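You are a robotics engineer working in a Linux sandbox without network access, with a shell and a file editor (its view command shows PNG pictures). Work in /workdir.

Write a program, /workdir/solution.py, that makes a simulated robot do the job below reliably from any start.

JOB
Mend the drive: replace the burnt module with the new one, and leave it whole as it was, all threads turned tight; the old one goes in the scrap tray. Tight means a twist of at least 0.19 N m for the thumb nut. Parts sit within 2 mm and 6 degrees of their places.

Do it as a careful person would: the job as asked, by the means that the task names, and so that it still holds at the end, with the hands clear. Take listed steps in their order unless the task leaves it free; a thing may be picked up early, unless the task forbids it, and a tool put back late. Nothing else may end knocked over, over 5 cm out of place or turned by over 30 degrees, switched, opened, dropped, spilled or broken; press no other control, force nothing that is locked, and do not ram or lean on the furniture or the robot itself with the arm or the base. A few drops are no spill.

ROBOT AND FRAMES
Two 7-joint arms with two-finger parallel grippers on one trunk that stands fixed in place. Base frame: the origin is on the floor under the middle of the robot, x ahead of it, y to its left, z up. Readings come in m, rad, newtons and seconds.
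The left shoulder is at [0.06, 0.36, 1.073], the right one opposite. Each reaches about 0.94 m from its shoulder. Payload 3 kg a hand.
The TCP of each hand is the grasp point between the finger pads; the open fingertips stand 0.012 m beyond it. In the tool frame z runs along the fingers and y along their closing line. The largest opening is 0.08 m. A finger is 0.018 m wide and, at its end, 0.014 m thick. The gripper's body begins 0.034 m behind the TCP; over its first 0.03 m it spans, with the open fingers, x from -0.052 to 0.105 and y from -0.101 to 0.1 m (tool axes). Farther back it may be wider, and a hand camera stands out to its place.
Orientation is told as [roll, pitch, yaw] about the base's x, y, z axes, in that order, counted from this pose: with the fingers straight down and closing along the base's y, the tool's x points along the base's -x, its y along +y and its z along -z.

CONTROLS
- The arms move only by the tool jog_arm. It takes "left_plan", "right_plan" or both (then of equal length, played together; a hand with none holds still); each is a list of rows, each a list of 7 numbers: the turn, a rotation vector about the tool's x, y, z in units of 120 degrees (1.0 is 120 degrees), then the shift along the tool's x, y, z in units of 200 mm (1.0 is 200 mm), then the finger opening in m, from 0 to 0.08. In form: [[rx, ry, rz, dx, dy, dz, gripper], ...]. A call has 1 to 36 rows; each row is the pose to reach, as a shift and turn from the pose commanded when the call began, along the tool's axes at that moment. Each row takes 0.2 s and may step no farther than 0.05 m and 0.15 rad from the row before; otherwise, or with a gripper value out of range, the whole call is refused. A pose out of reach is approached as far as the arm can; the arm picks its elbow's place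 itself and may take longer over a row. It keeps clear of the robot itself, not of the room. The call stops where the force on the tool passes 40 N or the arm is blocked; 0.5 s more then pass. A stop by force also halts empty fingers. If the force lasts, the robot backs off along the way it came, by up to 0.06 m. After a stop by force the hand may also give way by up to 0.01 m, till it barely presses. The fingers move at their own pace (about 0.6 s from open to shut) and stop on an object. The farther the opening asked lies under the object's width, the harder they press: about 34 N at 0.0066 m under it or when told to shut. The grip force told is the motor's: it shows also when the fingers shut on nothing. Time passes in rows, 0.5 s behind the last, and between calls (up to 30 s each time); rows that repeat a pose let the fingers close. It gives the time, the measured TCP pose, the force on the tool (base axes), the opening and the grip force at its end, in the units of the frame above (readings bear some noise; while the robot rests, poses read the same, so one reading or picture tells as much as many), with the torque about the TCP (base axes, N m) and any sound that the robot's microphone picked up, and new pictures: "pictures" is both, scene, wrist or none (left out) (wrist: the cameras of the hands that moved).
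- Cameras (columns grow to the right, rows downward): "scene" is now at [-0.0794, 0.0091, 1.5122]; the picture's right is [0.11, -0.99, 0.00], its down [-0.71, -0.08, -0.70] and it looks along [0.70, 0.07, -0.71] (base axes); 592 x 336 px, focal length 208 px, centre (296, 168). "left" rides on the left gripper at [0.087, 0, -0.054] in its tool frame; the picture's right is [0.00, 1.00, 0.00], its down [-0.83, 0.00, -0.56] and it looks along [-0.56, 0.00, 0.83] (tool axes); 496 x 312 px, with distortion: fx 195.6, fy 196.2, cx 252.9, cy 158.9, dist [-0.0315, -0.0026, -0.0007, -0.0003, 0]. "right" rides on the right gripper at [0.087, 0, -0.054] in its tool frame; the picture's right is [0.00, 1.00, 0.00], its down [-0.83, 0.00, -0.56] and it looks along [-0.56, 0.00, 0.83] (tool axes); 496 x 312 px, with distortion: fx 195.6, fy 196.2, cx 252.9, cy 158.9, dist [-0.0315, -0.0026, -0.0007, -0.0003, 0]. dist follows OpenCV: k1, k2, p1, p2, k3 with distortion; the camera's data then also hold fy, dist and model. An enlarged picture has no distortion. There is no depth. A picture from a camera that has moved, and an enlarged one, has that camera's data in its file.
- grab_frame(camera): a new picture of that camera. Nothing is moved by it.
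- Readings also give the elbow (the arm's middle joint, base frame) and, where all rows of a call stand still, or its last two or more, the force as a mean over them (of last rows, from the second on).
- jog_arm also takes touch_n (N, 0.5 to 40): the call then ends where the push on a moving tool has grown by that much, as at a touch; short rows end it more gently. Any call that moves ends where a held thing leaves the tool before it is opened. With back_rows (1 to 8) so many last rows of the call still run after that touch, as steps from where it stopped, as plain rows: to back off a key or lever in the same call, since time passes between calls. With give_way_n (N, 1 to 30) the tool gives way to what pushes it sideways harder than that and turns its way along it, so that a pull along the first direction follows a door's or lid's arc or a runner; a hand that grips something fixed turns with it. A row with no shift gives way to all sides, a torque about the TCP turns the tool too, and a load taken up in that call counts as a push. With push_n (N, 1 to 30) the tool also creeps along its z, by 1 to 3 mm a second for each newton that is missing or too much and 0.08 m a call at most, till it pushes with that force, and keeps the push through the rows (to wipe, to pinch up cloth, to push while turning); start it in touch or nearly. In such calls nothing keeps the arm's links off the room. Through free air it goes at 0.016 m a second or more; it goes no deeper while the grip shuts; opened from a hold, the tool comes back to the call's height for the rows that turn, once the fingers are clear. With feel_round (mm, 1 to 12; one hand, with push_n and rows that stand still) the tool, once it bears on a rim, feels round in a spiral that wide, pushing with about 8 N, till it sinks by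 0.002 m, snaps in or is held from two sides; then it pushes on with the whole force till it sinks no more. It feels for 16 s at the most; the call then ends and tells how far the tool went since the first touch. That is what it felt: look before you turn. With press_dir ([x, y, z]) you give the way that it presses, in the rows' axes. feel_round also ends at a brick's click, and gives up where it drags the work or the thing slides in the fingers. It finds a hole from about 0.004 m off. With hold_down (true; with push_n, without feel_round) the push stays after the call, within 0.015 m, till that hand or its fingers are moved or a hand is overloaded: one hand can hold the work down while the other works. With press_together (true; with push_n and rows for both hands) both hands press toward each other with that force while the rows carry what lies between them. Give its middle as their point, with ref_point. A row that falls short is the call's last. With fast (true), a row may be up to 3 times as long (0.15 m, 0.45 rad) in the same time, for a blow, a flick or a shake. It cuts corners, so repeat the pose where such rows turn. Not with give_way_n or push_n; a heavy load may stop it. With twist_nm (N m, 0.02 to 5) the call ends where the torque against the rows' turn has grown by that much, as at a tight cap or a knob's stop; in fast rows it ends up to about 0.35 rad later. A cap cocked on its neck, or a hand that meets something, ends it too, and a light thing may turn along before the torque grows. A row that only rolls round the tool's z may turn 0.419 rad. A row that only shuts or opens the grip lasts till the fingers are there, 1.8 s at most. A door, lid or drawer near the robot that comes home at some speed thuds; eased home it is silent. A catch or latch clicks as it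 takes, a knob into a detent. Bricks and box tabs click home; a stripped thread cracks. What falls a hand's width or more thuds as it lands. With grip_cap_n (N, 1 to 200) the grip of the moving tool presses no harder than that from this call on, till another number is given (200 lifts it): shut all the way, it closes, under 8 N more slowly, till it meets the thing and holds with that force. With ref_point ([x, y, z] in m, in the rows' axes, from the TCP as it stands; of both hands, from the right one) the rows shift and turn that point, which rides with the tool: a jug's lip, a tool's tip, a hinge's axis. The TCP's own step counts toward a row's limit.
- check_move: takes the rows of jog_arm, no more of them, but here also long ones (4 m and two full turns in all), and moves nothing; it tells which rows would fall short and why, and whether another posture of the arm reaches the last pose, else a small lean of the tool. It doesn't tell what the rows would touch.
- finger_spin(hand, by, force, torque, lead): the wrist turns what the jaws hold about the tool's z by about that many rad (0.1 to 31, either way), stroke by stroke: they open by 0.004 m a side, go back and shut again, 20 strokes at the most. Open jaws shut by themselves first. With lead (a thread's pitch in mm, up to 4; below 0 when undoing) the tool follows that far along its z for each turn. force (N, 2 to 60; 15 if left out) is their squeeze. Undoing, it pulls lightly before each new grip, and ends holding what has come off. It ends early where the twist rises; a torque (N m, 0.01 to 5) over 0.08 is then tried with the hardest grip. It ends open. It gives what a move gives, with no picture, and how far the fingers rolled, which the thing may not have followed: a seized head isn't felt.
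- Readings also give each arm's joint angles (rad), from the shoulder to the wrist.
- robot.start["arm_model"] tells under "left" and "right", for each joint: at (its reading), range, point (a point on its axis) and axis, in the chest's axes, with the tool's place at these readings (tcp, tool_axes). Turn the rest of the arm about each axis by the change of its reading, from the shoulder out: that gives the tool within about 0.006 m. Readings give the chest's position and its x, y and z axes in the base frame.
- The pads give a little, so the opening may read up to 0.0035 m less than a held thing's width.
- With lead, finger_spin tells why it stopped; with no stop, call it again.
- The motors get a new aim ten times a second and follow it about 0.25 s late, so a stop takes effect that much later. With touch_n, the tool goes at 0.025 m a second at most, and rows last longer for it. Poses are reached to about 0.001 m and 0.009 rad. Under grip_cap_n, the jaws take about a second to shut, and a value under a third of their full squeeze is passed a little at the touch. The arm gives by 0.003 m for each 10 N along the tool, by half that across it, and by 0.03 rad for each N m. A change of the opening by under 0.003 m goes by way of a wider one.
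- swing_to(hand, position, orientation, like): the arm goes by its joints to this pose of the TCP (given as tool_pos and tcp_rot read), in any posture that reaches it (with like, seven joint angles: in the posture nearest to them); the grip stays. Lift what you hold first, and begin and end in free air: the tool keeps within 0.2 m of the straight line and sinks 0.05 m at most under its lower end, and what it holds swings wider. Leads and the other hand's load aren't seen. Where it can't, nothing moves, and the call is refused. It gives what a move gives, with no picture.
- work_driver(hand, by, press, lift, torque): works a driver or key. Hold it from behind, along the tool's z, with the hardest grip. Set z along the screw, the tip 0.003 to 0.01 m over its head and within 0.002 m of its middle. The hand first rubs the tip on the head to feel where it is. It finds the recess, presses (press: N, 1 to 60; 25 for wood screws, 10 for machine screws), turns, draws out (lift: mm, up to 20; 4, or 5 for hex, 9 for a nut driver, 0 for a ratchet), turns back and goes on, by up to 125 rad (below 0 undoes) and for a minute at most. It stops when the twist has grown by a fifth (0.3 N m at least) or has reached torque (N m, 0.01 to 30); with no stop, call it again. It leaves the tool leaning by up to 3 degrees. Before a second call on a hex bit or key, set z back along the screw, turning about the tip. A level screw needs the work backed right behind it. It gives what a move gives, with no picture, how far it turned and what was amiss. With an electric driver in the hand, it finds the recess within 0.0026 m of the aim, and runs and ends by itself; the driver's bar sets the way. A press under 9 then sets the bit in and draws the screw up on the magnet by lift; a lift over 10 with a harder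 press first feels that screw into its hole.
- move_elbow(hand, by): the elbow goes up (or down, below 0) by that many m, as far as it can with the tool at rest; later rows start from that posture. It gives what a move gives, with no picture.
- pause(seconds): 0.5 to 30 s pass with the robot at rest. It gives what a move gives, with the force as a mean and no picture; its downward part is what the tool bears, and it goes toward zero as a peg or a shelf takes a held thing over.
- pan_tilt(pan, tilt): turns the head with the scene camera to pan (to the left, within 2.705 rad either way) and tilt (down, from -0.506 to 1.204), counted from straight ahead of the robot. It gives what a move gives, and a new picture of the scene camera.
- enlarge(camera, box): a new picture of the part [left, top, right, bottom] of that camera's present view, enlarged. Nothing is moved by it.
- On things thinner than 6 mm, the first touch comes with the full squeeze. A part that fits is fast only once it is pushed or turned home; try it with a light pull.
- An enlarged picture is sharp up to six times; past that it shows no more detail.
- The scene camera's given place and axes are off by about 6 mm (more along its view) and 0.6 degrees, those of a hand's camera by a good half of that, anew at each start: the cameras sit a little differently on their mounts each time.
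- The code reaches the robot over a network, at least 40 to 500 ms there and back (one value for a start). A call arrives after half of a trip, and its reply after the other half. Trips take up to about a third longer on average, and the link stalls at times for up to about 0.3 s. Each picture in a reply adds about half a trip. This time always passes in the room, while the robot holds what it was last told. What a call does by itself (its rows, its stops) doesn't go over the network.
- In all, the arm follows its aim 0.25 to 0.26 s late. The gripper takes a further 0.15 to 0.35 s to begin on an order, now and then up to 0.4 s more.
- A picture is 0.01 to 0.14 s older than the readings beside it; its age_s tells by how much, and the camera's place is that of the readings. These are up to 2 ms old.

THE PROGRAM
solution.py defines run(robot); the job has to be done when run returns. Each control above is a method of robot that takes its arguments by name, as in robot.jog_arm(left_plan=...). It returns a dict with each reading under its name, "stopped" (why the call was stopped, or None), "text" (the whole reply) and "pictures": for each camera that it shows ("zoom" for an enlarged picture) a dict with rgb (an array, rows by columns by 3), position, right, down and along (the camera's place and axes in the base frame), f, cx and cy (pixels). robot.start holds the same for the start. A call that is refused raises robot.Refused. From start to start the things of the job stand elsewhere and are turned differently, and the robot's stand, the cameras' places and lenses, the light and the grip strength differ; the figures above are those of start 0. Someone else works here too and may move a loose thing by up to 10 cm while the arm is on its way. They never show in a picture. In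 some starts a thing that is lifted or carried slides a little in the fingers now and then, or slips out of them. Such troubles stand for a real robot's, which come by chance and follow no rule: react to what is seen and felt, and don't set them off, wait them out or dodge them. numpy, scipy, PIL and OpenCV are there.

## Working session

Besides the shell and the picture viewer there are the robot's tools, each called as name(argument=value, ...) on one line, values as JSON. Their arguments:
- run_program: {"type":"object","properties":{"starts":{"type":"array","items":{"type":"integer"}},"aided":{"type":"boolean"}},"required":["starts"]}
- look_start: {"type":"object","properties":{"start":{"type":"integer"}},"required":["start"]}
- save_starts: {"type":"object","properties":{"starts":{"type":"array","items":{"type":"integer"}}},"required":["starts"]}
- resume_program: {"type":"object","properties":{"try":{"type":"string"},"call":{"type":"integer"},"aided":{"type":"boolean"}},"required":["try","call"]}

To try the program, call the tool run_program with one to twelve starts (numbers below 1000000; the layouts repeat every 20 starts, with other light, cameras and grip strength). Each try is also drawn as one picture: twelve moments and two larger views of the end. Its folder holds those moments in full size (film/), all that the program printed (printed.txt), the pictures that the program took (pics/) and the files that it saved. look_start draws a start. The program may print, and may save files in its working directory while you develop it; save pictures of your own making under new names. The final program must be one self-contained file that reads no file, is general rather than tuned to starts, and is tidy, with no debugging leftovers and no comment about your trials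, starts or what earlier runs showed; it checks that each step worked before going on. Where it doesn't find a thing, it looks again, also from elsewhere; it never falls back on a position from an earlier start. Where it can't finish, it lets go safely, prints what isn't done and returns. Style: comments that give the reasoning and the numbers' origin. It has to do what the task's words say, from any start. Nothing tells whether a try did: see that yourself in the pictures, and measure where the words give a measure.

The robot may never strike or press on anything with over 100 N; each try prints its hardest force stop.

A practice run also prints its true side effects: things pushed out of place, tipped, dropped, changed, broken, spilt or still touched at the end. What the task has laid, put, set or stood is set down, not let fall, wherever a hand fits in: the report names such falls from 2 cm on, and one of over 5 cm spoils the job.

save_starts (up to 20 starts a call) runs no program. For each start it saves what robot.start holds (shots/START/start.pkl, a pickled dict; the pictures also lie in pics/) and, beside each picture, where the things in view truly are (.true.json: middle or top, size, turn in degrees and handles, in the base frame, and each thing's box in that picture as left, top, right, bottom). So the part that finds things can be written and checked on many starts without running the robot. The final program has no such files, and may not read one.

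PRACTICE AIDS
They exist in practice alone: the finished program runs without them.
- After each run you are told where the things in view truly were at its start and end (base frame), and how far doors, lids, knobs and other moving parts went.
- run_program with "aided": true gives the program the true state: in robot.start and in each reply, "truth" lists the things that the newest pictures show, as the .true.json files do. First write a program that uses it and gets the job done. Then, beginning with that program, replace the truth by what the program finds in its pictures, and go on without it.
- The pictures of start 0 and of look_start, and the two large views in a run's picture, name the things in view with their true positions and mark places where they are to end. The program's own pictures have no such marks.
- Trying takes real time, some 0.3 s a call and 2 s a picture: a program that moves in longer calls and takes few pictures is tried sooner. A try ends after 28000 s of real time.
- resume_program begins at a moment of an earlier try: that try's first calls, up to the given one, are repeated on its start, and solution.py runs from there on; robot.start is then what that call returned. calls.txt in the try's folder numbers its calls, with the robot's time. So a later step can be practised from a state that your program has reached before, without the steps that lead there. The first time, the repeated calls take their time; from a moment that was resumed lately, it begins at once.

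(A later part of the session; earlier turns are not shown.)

```bash
cd /workdir; ls; wc -l src/*.py dev/*.py; cat src/a_geom.py src/b_shapes.py
```

```text
dev
lg.sh
mont.py
old
pics
runs
shots
solution.py
src
start0
tab.py
v
    84 src/a_geom.py
   212 src/b_shapes.py
   212 src/c_eye.py
   101 src/d_hand.py
   116 src/e_bench.py
   321 src/f_look.py
   544 src/g_job.py
    26 dev/e1.py
    37 dev/e10.py
    33 dev/e11.py
    39 dev/e12.py
     7 dev/e13.py
    34 dev/e14.py
    19 dev/e15.py
     9 dev/e16.py
    21 dev/e17.py
     9 dev/e18.py
    29 dev/e19.py
    23 dev/e2.py
    31 dev/e20.py
    15 dev/e3.py
    15 dev/e4.py
    60 dev/e5.py
    24 dev/e6.py
    35 dev/e7.py
    16 dev/e8.py
    22 dev/e9.py
    89 dev/lib0.py
    18 dev/ortho.py
    13 dev/t1.py
    16 dev/t10.py
    49 dev/t2.py
    11 dev/t3.py
    16 dev/t4.py
    15 dev/t5.py
    17 dev/t6.py
    40 dev/t7.py
    13 dev/t8.py
     7 dev/t9.py
    21 dev/vt.py
  2419 total
"""Mend the motor drive with the left arm.

Order of work: both thumb nuts off, guard, fan and heat sink lifted from the studs and set aside,
the burnt module into the scrap tray, the new one into the socket, the stack back on, both nuts tight.

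Everything is found by fitting the things' edges to pictures of the hand's camera. That camera is first
calibrated on the drive, since it sits some mm off its told place and the holes leave only 0.5 mm.
"""
import cv2
import numpy as np
from scipy.spatial.transform import Rotation

MM = 0.001
DEG = np.pi / 180
UP = np.array([0.0, 0.0, 1.0])
BENCH = 0.740  # height of the mat, as the fingertips touch it


# ---------------------------------------------------------------- frames (4 x 4 matrices)

def frame(position=(0, 0, 0), axes=None):
    pose = np.eye(4)
    pose[:3, 3] = position
    if axes is not None:
        pose[:3, :3] = axes
    return pose


def turn(rotvec):
    return frame(axes=Rotation.from_rotvec(rotvec).as_matrix())


def standing(position, yaw):
    return frame(position) @ turn(UP * yaw)


def raised(pose, by):
    return frame(UP * by) @ pose


def carry(pose, points):
    return np.asarray(points) @ pose[:3, :3].T + pose[:3, 3]


def inv(pose):
    return frame(-pose[:3, :3].T @ pose[:3, 3], pose[:3, :3].T)


def rotvec_of(pose):
    return Rotation.from_matrix(pose[:3, :3]).as_rotvec()


def yaw_of(pose):
    """The heading, taken from the y axis so that it also holds for a leaning tool."""
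    return np.arctan2(-pose[0, 1], pose[1, 1])


def tilt_of(pose):
    return np.arccos(np.clip(pose[2, 2], -1, 1))


def wrap(angle, period=2 * np.pi):
    return (angle + period / 2) % period - period / 2


def length(vectors):
    return np.linalg.norm(vectors, axis=-1)


def apart(first, second):
    """Distance and angle between two poses."""
    return length(first[:3, 3] - second[:3, 3]), length(rotvec_of(inv(first) @ second))


def grid(xs, ys, zs):
    return np.stack(np.meshgrid(xs, ys, zs, indexing="ij"), -1).reshape(-1, 3)


def spread(reach, step):
    """Even steps from -reach to reach, with zero among them."""
    count = int(round(reach / step))
    return np.arange(-count, count + 1) * step


# ---------------------------------------------------------------- shapes

class Shape:
    """A rigid thing as blocks and posts, with the edges that a camera sees on it.

    It is described in mm from the middle of its foot, and kept in m.
    """

    def __init__(self, step=1.5):
        self.step = step  # spacing of the points along an edge
        self.solids = np.zeros((0, 7))  # middle, half size, 1 for a post
        self.points = np.zeros((0, 3))
        self.tangents = np.zeros((0, 3))

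    def edge(self, points, tangents):
        self.points = np.vstack([self.points, points * MM])
        self.tangents = np.vstack([self.tangents, np.broadcast_to(tangents, points.shape)])

    def line(self, start, end):
        start, run = np.array(start, float), np.subtract(end, start)
        count = int(length(run) / self.step)
        if count > 1:  # the corners are left out, as they are rounded
            self.edge(start + np.outer(np.arange(1, count) / count, run), run / length(run))

    def rect(self, x, y, z, dx, dy):
        for side in (-0.5, 0.5):
            self.line((x - dx / 2, y + side * dy, z), (x + dx / 2, y + side * dy, z))
            self.line((x + side * dx, y - dy / 2, z), (x + side * dx, y + dy / 2, z))

    def ring(self, x, y, z, diameter):
        angle = np.linspace(0, 2 * np.pi, max(12, int(np.pi * diameter / self.step)), False)
        out = np.stack([np.cos(angle), np.sin(angle), 0 * angle], 1)
        self.edge((x, y, z) + out * diameter / 2, np.cross(UP, out))

    def solid(self, x, y, low, high, dx, dy, is_post=0):
        row = np.array([x, y, (low + high) / 2, dx / 2, dy / 2, (high - low) / 2]) * MM
        self.solids = np.vstack([self.solids, [*row, is_post]])

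    def block(self, x, y, low, high, dx, dy):
        self.solid(x, y, low, high, dx, dy)
        self.rect(x, y, low, dx, dy)
        self.rect(x, y, high, dx, dy)
        for cx, cy, _ in grid([x - dx / 2, x + dx / 2], [y - dy / 2, y + dy / 2], [0]):
            self.line((cx, cy, low), (cx, cy, high))

    def post(self, x, y, low, high, diameter):
        self.solid(x, y, low, high, diameter, diameter, 1)
        self.ring(x, y, low, diameter)
        self.ring(x, y, high, diameter)

    def walls(self, low, high, dx, dy, thickness):
        for side in (-0.5, 0.5):
            self.solid(side * (dx - thickness), 0, low, high, thickness, dy)
            self.solid(0, side * (dy - thickness), low, high, dx, thickness)

    def hulls(self, pose):
        """For each solid, points in the base frame that enclose it."""
        angle = np.arange(12) * np.pi / 6
        circles = np.vstack([np.stack([np.cos(angle), np.sin(angle), 0 * angle + z], 1) for z in (-1, 1)])
        cube = grid([-1, 1], [-1, 1], [-1, 1])
        return [carry(pose, solid[:3] + solid[3:6] * (circles if solid[6] else cube)) for solid in self.solids]

    def outline(self, pose, eye):
        """Edge points and their directions in the base frame, with the posts' sides as seen from eye."""
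        points, tangents = [self.points], [self.tangents]
        local_eye = carry(inv(pose), eye)
        for x, y, z, radius, _, half, _ in self.solids[self.solids[:, 6] > 0]:
            towards = local_eye[:2] - (x, y)
            aside = np.arccos(min(1.0, radius / length(towards)))
            heights = z + spread(half, self.step * MM)[1:-1]
            for angle in np.arctan2(towards[1], towards[0]) + np.array([-aside, aside]):
                points.append(grid([x + radius * np.cos(angle)], [y + radius * np.sin(angle)], heights))
                tangents.append(np.tile(UP, (len(heights), 1)))
        return carry(pose, np.vstack(points)), np.vstack(tangents) @ pose[:3, :3].T

    def hides(self, pose, points, eye):
        """Which of the points the thing hides from eye."""
        start = carry(inv(pose), points)[:, None]
        run = carry(inv(pose), eye) - start
        run = np.where(np.abs(run) < 1e-9, 1e-9, run)
        start = start - self.solids[:, :3]
        half = self.solids[:, 3:6] - 0.3 * MM  # a little smaller, lest it hide its own edges
        first, second = (-half - start) / run, (half - start) / run
        enter, leave = np.minimum(first, second).max(-1), np.maximum(first, second).min(-1)
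        square = (run[..., :2] ** 2).sum(-1)
        middle = -(start[..., :2] * run[..., :2]).sum(-1) / square
        chord = middle ** 2 - ((start[..., :2] ** 2).sum(-1) - half[:, 0] ** 2) / square
        chord = np.where(self.solids[:, 6] > 0, np.sign(chord) * np.sqrt(np.abs(chord)), np.inf)
        enter, leave = np.maximum(enter, middle - chord), np.minimum(leave, middle + chord)
        return (np.minimum(leave, 1) > np.maximum(enter, 0)).any(1)


# All sizes below were measured in close pictures of the parts, from several sides.
STUD_X = 36  # the two studs stand this far from the drive's middle
STUD_TOP = 93.5
BOARD_TOP = 20


def drive_shape():
    shape = Shape(2.5)
    shape.block(0, 0, 0, 17.3, 150, 110)
    shape.solid(0, 0, 17, BOARD_TOP, 142, 102)
    shape.rect(0, 0, BOARD_TOP, 142, 102)
    shape.step = 1.5
    for side in (-1, 1):
        shape.post(STUD_X * side, 0, BOARD_TOP, STUD_TOP - 0.7, 6)  # the tip is chamfered
        shape.post(61, 34.2 * side, BOARD_TOP, 37.1, 13.7)  # capacitor
        shape.ring(61, 34.2 * side, 37.1, 9.9)
    shape.walls(BOARD_TOP, 23.8, 47.3, 39.3, 2)  # socket
    for z in (BOARD_TOP, 23.8):
        shape.rect(0, 0, z, 47.3, 39.3)
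        shape.rect(0, 0, z, 43.3, 35.3)
    shape.block(-63.3, 24.8, BOARD_TOP, 32.2, 11.7, 40.5)  # terminal block
    for screw in (-1.5, -0.5, 0.5, 1.5):
        shape.ring(-63.3, 24.8 + screw * 10.1, 32.2, 4.6)
    return shape


def module_shape():
    shape = Shape()
    shape.block(0, 0, 0.3, 12.4, 39.5, 31.7)  # 40 x 32, less its rounded edges
    shape.block(0, 0, 12.4, 14, 34, 26)
    return shape


def layer_shape(height, dx=50, dy=50):
    """A square layer of the stack with its two lugs."""
    shape = Shape()
    shape.block(0, 0, 0, height, dx, dy)
    for side in (-1, 1):
        shape.post(STUD_X * side, 0, 0, height, 16)
        shape.solid(27 * side, 0, 0, height, 8, 12)
        for z in (0, height):
            shape.ring(STUD_X * side, 0, z, 6.7)
    return shape


def sink_shape():
    shape = layer_shape(24, dx=51)
    shape.step = 4
    for fin in range(-4, 5):
        for side in (-0.5, 0.5):
            shape.line((5 * fin + side, -25, 24), (5 * fin + side, 25, 24))
    return shape


def fan_shape():
    shape = layer_shape(15)
    for z in (0, 15):
        shape.ring(0, 0, z, 47.1)
    shape.ring(0, 0, 14.8, 19.2)
    return shape


def guard_shape():
    shape = layer_shape(10, 50.3, 50.3)
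    for z in (0, 10):
        shape.rect(0, 0, z, 44, 44)
    shape.step = 4
    for bar in range(-3, 4):
        for side in (-1.05, 1.05):
            shape.line((-22, 6 * bar + side, 10), (22, 6 * bar + side, 10))
    return shape


def nut_shape():
    shape = Shape()
    shape.post(0, 0, 5.4, 15, 25.8)
    shape.post(0, 0, 0, 5.4, 13)
    for z in (0, 15):
        shape.ring(0, 0, z, 6.4)
    return shape


def tray_shape():
    shape = Shape(3)
    shape.solid(0, 0, 0, 4, 110, 90)
    shape.walls(0, 24.5, 109.4, 89.4, 3)
    shape.rect(0, 0, 0.5, 109.4, 89.4)
    shape.rect(0, 0, 24.5, 109.4, 89.4)
    shape.rect(0, 0, 24.5, 103.4, 83.4)
    return shape


def plate_shape():
    shape = Shape(2.5)
    shape.block(0, 0, 0.5, 8, 69.5, 59.5)
    return shape


def fingers_shape(gap):
    """The fingers and their links in the tool's frame, as they hide things from the camera."""
    shape = Shape()
    for side in (-1, 1):
        shape.solid(0, side * (gap / MM / 2 + 7.5), -8, 12.5, 18, 14)
        shape.solid(0, side * (gap / MM / 2 + 19), -36, -6, 22, 24)
    return shape


def hand_cloud(gap):
    """Points on the underside of the whole hand, in the tool's frame."""
    inner = gap / MM / 2
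    fingers = grid(spread(9, 3), inner + np.linspace(0, 14, 6), [12, 4, -4])
    links = np.vstack([grid(spread(9, 3), [inner + 14 + out], [-out]) for out in range(2, 34, 3)])
    body = grid(spread(20, 4), np.arange(0, 102, 4), [-34.5])
    back_box = grid(np.arange(-52, -20, 4), np.arange(0, 17, 4), [-45])
    camera = grid(np.arange(21, 106, 4), np.arange(0, 25, 4), [-49])
    wrist = grid(spread(56, 8), np.arange(0, 57, 8), [-110, -180])
    half = np.vstack([fingers, links, body, back_box, camera, wrist]) * MM
    return np.vstack([half, half * (1, -1, 1)])
```

```bash
cd /workdir; cat src/c_eye.py src/d_hand.py
```

```text
# ---------------------------------------------------------------- pictures

MAT_RGB = np.array([115, 170, 140])  # the mat in even light; it is the white balance's reference
FAINT_EDGE = 0.03  # an edge this strong counts half; the cameras' grain stays well under it

# Hue (degrees), saturation and value ranges in a balanced picture.
COLOURS = {
    "green": ((105, 185), (0.12, 0.5), (0.2, 9)),
    "yellow": ((36, 68), (0.4, 1), (0.25, 9)),
    "blue": ((200, 255), (0.3, 1), (0.15, 9)),
    "red": ((-15, 13), (0.45, 1), (0.25, 9)),
    "copper": ((13, 36), (0.45, 1), (0.42, 9)),
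    "pink": ((-40, 15), (0.08, 0.42), (0.5, 9)),
    "pale": ((0, 360), (0, 0.17), (0.3, 9)),
    "dark": ((0, 360), (0, 1), (0, 0.38)),
}


def sample(image, pixels, how=cv2.INTER_LINEAR):
    """The image's values at a table (rows x columns x 2) of pixel places; 0 outside."""
    return cv2.remap(image, np.float32(pixels), None, how)


def hull_mask(size, outlines):
    """A picture of the given (width, height) that is 1 within the hull of each set of pixels."""
    mask = np.zeros(size[::-1], np.uint8)
    for pixels in outlines:
        cv2.fillConvexPoly(mask, cv2.convexHull(np.int32(np.round(pixels))), 1)
    return mask


class Camera:
    """A camera's geometry; mount is the true camera's pose in the told camera's frame."""

    def __init__(self, picture, mount):
        axes = np.column_stack([picture["right"], picture["down"], picture["along"]])
        self.told = frame(picture["position"], Rotation.from_matrix(axes).as_matrix())
        self.mount = mount
        self.focal = np.array([picture["f"], picture.get("fy", picture["f"])])
        self.centre = np.array([picture["cx"], picture["cy"]]) - 0.5  # told from the picture's corner
        self.dist = picture.get("dist", np.zeros(5))
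        self.size = np.array(picture["rgb"].shape[1::-1])

    @property
    def pose(self):
        return self.told @ self.mount

    @property
    def eye(self):
        return self.pose[:3, 3]

    def project(self, points):
        local = carry(inv(self.pose), points)
        depth = np.maximum(local[..., 2], 0.01)
        x, y = local[..., 0] / depth, local[..., 1] / depth
        k1, k2, p1, p2, _ = self.dist
        r2 = np.minimum(x * x + y * y, 3.5)  # the lens's formula folds back beyond the picture
        radial = 1 + k1 * r2 + k2 * r2 * r2
        bent = np.stack([x * radial + 2 * p1 * x * y + p2 * (r2 + 2 * x * x),
                         y * radial + 2 * p2 * x * y + p1 * (r2 + 2 * y * y)], -1)
        return self.centre + self.focal * bent

    def scale(self, points):
        """Pixels per m at these points."""
        return self.focal[0] / np.maximum(carry(inv(self.pose), points)[..., 2], 0.01)

    def normals(self, points, tangents):
        along = self.project(points + tangents * 1e-4) - self.project(points)
        return along[:, ::-1] * (1, -1) / (length(along)[:, None] + 1e-12)


class View(Camera):
    """A picture with its camera."""

    def __init__(self, picture, mount, balance=1.0):
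        super().__init__(picture, mount)
        self.rgb = np.float32(picture["rgb"] * balance / 255)
        self.hsv = cv2.cvtColor(cv2.GaussianBlur(self.rgb, (0, 0), 0.7), cv2.COLOR_RGB2HSV)
        self.hand = []  # (shape, pose) of the fingers and of what they hold
        self.others = []  # the same for all else that may stand in the way
        # The structure tensor tells how strong an edge of any given direction is. The root
        # lifts the faint edges on the black parts.
        smooth = cv2.GaussianBlur(np.sqrt(self.rgb / self.rgb.mean() + 0.02), (0, 0), 0.7)
        gx, gy = (cv2.Scharr(smooth, cv2.CV_32F, *way) / 32 for way in ((1, 0), (0, 1)))
        self.tensor = np.dstack([(gx * gx - gy * gy).sum(2), (2 * gx * gy).sum(2)])

    def coloured(self, *names):
        """A picture that is 1 where one of these colours is."""
        hue, saturation, value = np.moveaxis(self.hsv, 2, 0)
        found = np.zeros(hue.shape, bool)
        for (h0, h1), (s0, s1), (v0, v1) in (COLOURS[name] for name in names):
            found |= (((hue - h0) % 360 <= h1 - h0) & (s0 <= saturation) & (saturation <= s1)
                      & (v0 <= value) & (value <= v1))
        return np.float32(found)

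    def shows(self, points, bodies=()):
        pixels = self.project(points)
        seen = ((pixels > 3) & (pixels < self.size - 4)).all(-1)
        for shape, pose in [*bodies, *self.hand, *self.others]:
            seen[seen] = ~shape.hides(pose, points[seen], self.eye)
        return seen

    def edges(self, bodies):
        """The points of the bodies' edges that the picture should show, and their directions."""
        parts = [shape.outline(pose, self.eye) for shape, pose in bodies]
        points, tangents = (np.vstack(part) for part in zip(*parts))
        seen = self.shows(points, bodies)
        return points[seen], tangents[seen]

    def nearest_edges(self, points, normals, slack):
        """For each point: pixels along its normal to the likeliest edge, and how well that fits (0 to 1)."""
        sigma = np.maximum(slack * self.scale(points), 0.7)[:, None]
        steps = spread(min(2.5 * sigma.max() + 1, 40), 0.5)
        across = sample(self.tensor, self.project(points)[:, None] + steps[:, None] * normals[:, None])
        nx, ny = normals.T[..., None]
        energy = np.maximum(across[..., 0] * (nx * nx - ny * ny) + across[..., 1] * 2 * nx * ny, 0)
        before, here, after = energy[:, :-4], energy[:, 2:-2], energy[:, 4:]
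        peak = (here > energy[:, 1:-3]) & (here >= energy[:, 3:-1])
        between = (after - before) / (2 * (2 * here - before - after) + 1e-12)
        offset = steps[2:-2] + np.clip(between, -0.5, 0.5)
        fit = peak * here / (here + FAINT_EDGE ** 2) * np.exp(-0.5 * (offset / sigma) ** 2)
        best = np.arange(len(points)), fit.argmax(1)
        return offset[best], fit[best]

    def edge_maps(self, blur):
        """For eight directions of the normal: how near each pixel is to such an edge."""
        maps = []
        for angle in np.arange(8) * np.pi / 4:
            energy = np.maximum(self.tensor @ np.float32([np.cos(angle), np.sin(angle)]) - 0.5 * length(self.tensor), 0)
            near = cv2.dilate(energy / (energy + FAINT_EDGE ** 2), np.ones((2 * int(blur / 2) + 1,) * 2))
            near = cv2.GaussianBlur(near, (0, 0), blur / 2)
            maps.append(near - 0.5 * cv2.blur(near, (int(8 * blur) + 3,) * 2))  # clutter counts less
        return np.pad(maps, ((0, 0), (1, 1), (1, 1)))


# ---------------------------------------------------------------- fitting shapes to pictures

def placed(parts, pose):
    return [(shape, pose @ where) for shape, where in parts]


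def scan(view, parts, poses, shifts, step, keep):
    """Try each pose at each shift, step apart. Returns the best few poses that differ from each other."""
    maps = view.edge_maps(max(1.0, 0.6 * step * view.scale(poses[0][:3, 3])))
    tries = []
    for pose in poses:
        points, tangents = view.edges(placed(parts, pose))
        if len(points) < 20:
            continue
        some = np.linspace(0, len(points) - 1, min(len(points), 160)).astype(int)
        nx, ny = view.normals(points[some], tangents[some]).T
        way = np.round(np.arctan2(ny, nx) * 8 / np.pi).astype(int) % 8
        pixels = np.clip(view.project(points[some] + shifts[:, None]) + 1.5, 0, view.size + 1).astype(int)
        scores = maps[way, pixels[..., 1], pixels[..., 0]].mean(1) * len(points) / (len(points) + 20)
        tries += [(scores[k], frame(shifts[k]) @ pose) for k in np.argsort(-scores)[:8]]
    best = []
    for _, pose in sorted(tries, key=lambda entry: -entry[0]):
        if all(np.any(np.array(apart(pose, other)) > (1.5 * step, 12 * DEG)) for other in best):
            best.append(pose)
            if len(best) == keep:
                break
    return best


def twist_rows(points, pulls, about):
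    """How far small turns and shifts of the frame about move the points along the pulls."""
    return np.hstack([np.cross(points - about[:3, 3], pulls) @ about[:3, :3], pulls @ about[:3, :3]])


def nudged(pose, twist):
    return pose @ frame(twist[3:]) @ turn(twist[:3])


def refine(views, parts, pose, freedom, axes=None, slack=1.5 * MM, mount_freedom=np.zeros(6)):
    """Slide the parts, (shape, place in pose) each, onto the pictures' edges by Gauss-Newton steps.

    freedom is the expected error of pose: three turns and three shifts, in the given axes or else the
    base's. With mount_freedom the camera's mount is fitted too. Edges are first sought within slack, in
    the end within 0.3 mm. Returns the share of the edges that the pictures bear out, and the pose.
    """
    about = frame(pose[:3, 3], None if axes is None else axes[:3, :3])
    place = inv(about) @ pose
    prior = np.concatenate([freedom, mount_freedom])
    total, fits = np.zeros(12), np.zeros(1)
    for slack in np.geomspace(slack, 0.3 * MM, 2 + int(2 * np.log(slack / (0.3 * MM)))):
        edges = [(view, *view.edges(placed(parts, about @ place))) for view in views]
        edges = [(view, carry(inv(about), points), tangents @ about[:3, :3])
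                 for view, points, tangents in edges if len(points) >= 20]
        if not edges:
            return 0.0, pose
        for _ in range(3):
            rows, offsets, fits = [], [], []
            for view, points, tangents in edges:
                points = carry(about, points)
                pixels, scale = view.project(points), view.scale(points)
                normals = view.normals(points, tangents @ about[:3, :3].T)
                offset, fit = view.nearest_edges(points, normals, slack)
                pulls = np.stack([((view.project(points + 1e-5 * axis) - pixels) * normals).sum(1)
                                  for axis in np.eye(3)], 1) / (1e-5 * scale[:, None])
                rows.append(np.hstack([twist_rows(points, pulls, about), -twist_rows(points, pulls, view.pose)]))
                offsets.append(offset / scale)
                fits.append(fit)
            rows, offsets, fits = np.vstack(rows) * prior, np.concatenate(offsets), np.concatenate(fits)
            weighted = rows.T * fits / (1.5 * slack) ** 2
            step = np.linalg.solve(weighted @ rows + np.eye(12), weighted @ offsets - total)
            total += step
            about = nudged(about, (step * prior)[:6])
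            for view in views:
                view.mount = nudged(view.mount, (step * prior)[6:])
    return fits.sum() / (len(fits) + 10), about @ place


# ---------------------------------------------------------------- the hand

WIDE = 0.08
SHOULDER = np.array([0.06, 0.36])
REACH = 0.78  # with the fingers down the left arm is stretched at 0.805 m from its shoulder
WRIST_MIDDLE = -0.75  # the last joint runs from -3.65 to 2.08 rad
WRIST_PLAY = 2.35  # a stroke from -3.1 to 1.6 rad is six of the nut's eight flats
FINGERS_DOWN = turn((0, np.pi, 0))


class Trouble(Exception):
    """A step went wrong; it may be tried again."""


def tool(position, yaw, lean=0.0):
    """A tool pose with the fingers down. The camera trails the heading; lean tips the hand towards it."""
    return standing(position, yaw) @ FINGERS_DOWN @ turn((0, -lean, 0))


def backed(pose, back, up):
    """The tool pose drawn back, level, to its camera's side, and raised."""
    yaw = yaw_of(pose)
    return frame((-back * np.cos(yaw), -back * np.sin(yaw), up)) @ pose


def bearing(position):
    """The heading at which the last joint reads zero; it was read off the arm at several places."""
    return np.arctan2(position[1] - SHOULDER[1], position[0] - SHOULDER[0]) - 0.06


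def wrist_of(pose):
    return WRIST_MIDDLE + wrap(yaw_of(pose) - bearing(pose[:3, 3]) - WRIST_MIDDLE)


def stretch_of(pose):
    """How far out from the shoulder the wrist is, some 0.2 m behind the TCP."""
    return length(carry(pose, (0, 0, -0.2))[:2] - SHOULDER)


def within_reach(position):
    out = np.array(position[:2]) - SHOULDER
    return np.array([*(SHOULDER + out * min(1, REACH / length(out))), position[2]])


def between(start, end, step, angle):
    """Poses from start (left out) to end. The heading turns the way that the wrist's range allows."""
    yaws = [wrist_of(pose) + bearing(pose[:3, 3]) for pose in (start, end)]
    first, last = (turn(-UP * yaw) @ frame(axes=pose[:3, :3]) for yaw, pose in zip(yaws, (start, end)))
    tip, shift = rotvec_of(inv(first) @ last), end[:3, 3] - start[:3, 3]
    count = int(np.ceil(max(length(shift) / step, np.hypot(yaws[1] - yaws[0], length(tip)) / angle, 1)))
    return [standing(start[:3, 3] + share * shift, yaws[0] + share * (yaws[1] - yaws[0])) @ first @ turn(share * tip)
            for share in np.arange(1, count + 1) / count]


class Hand:
    """One arm's moves and readings."""

    def __init__(self, robot, side):
        self.robot, self.side, self.opening = robot, side, WIDE
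        self.read(robot.start)

    def read(self, reply):
        axes = Rotation.from_euler("xyz", reply[self.side + "_tcp_rot"]).as_matrix()
        self.pose = frame(reply[self.side + "_tool_pos"], axes) @ FINGERS_DOWN
        self.gap = reply[self.side + "_finger_gap"]
        self.wrist = reply[self.side + "_joint angles"][6]
        self.twist = reply[self.side + "_torque"][2]  # what a nut sets against being tightened

    def play(self, rows, **options):
        """Run rows of (turn in rad, shift in m, opening). Returns why they were stopped, if so."""
        plan = [[float(value) for value in (*np.divide(spin, 120 * DEG), *np.divide(shift, 0.2), opening)]
                for spin, shift, opening in rows]
        reply = self.robot.jog_arm(**{self.side + "_plan": plan}, **options)
        self.read(reply)
        self.opening = rows[-1][2]
        return reply["stopped"]

    def move(self, *path, opening=None, step=0.04, **options):
        """Go through the poses, counting from the measured pose."""
        opening = self.opening if opening is None else opening
        poses = [pose for start, end in zip((self.pose, *path), path) for pose in between(start, end, step, 0.13)]
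        while poses:
            steps = []
            while poses and len(steps) < 36 and (not steps or length(steps[-1][0]) < 2.8):
                ahead = inv(self.pose) @ poses.pop(0)
                steps.append((rotvec_of(ahead), ahead[:3, 3], opening))
            stopped = self.play(steps, **options)
            if stopped:
                return stopped
        return None

    def grip(self, opening):
        return self.play([((0, 0, 0), (0, 0, 0), opening)])

    def roll(self, angle, opening, pitch=0.0, step=0.41, **options):
        """Set the fingers, then roll about them (clockwise from above), following a thread of that pitch."""
        count = int(np.ceil(abs(angle) / step))
        angles = np.linspace(0, angle, count + 1)[0 if opening != self.opening else 1:]
        return self.play([(UP * part, UP * part * pitch / (2 * np.pi), opening) for part in angles], **options)
```

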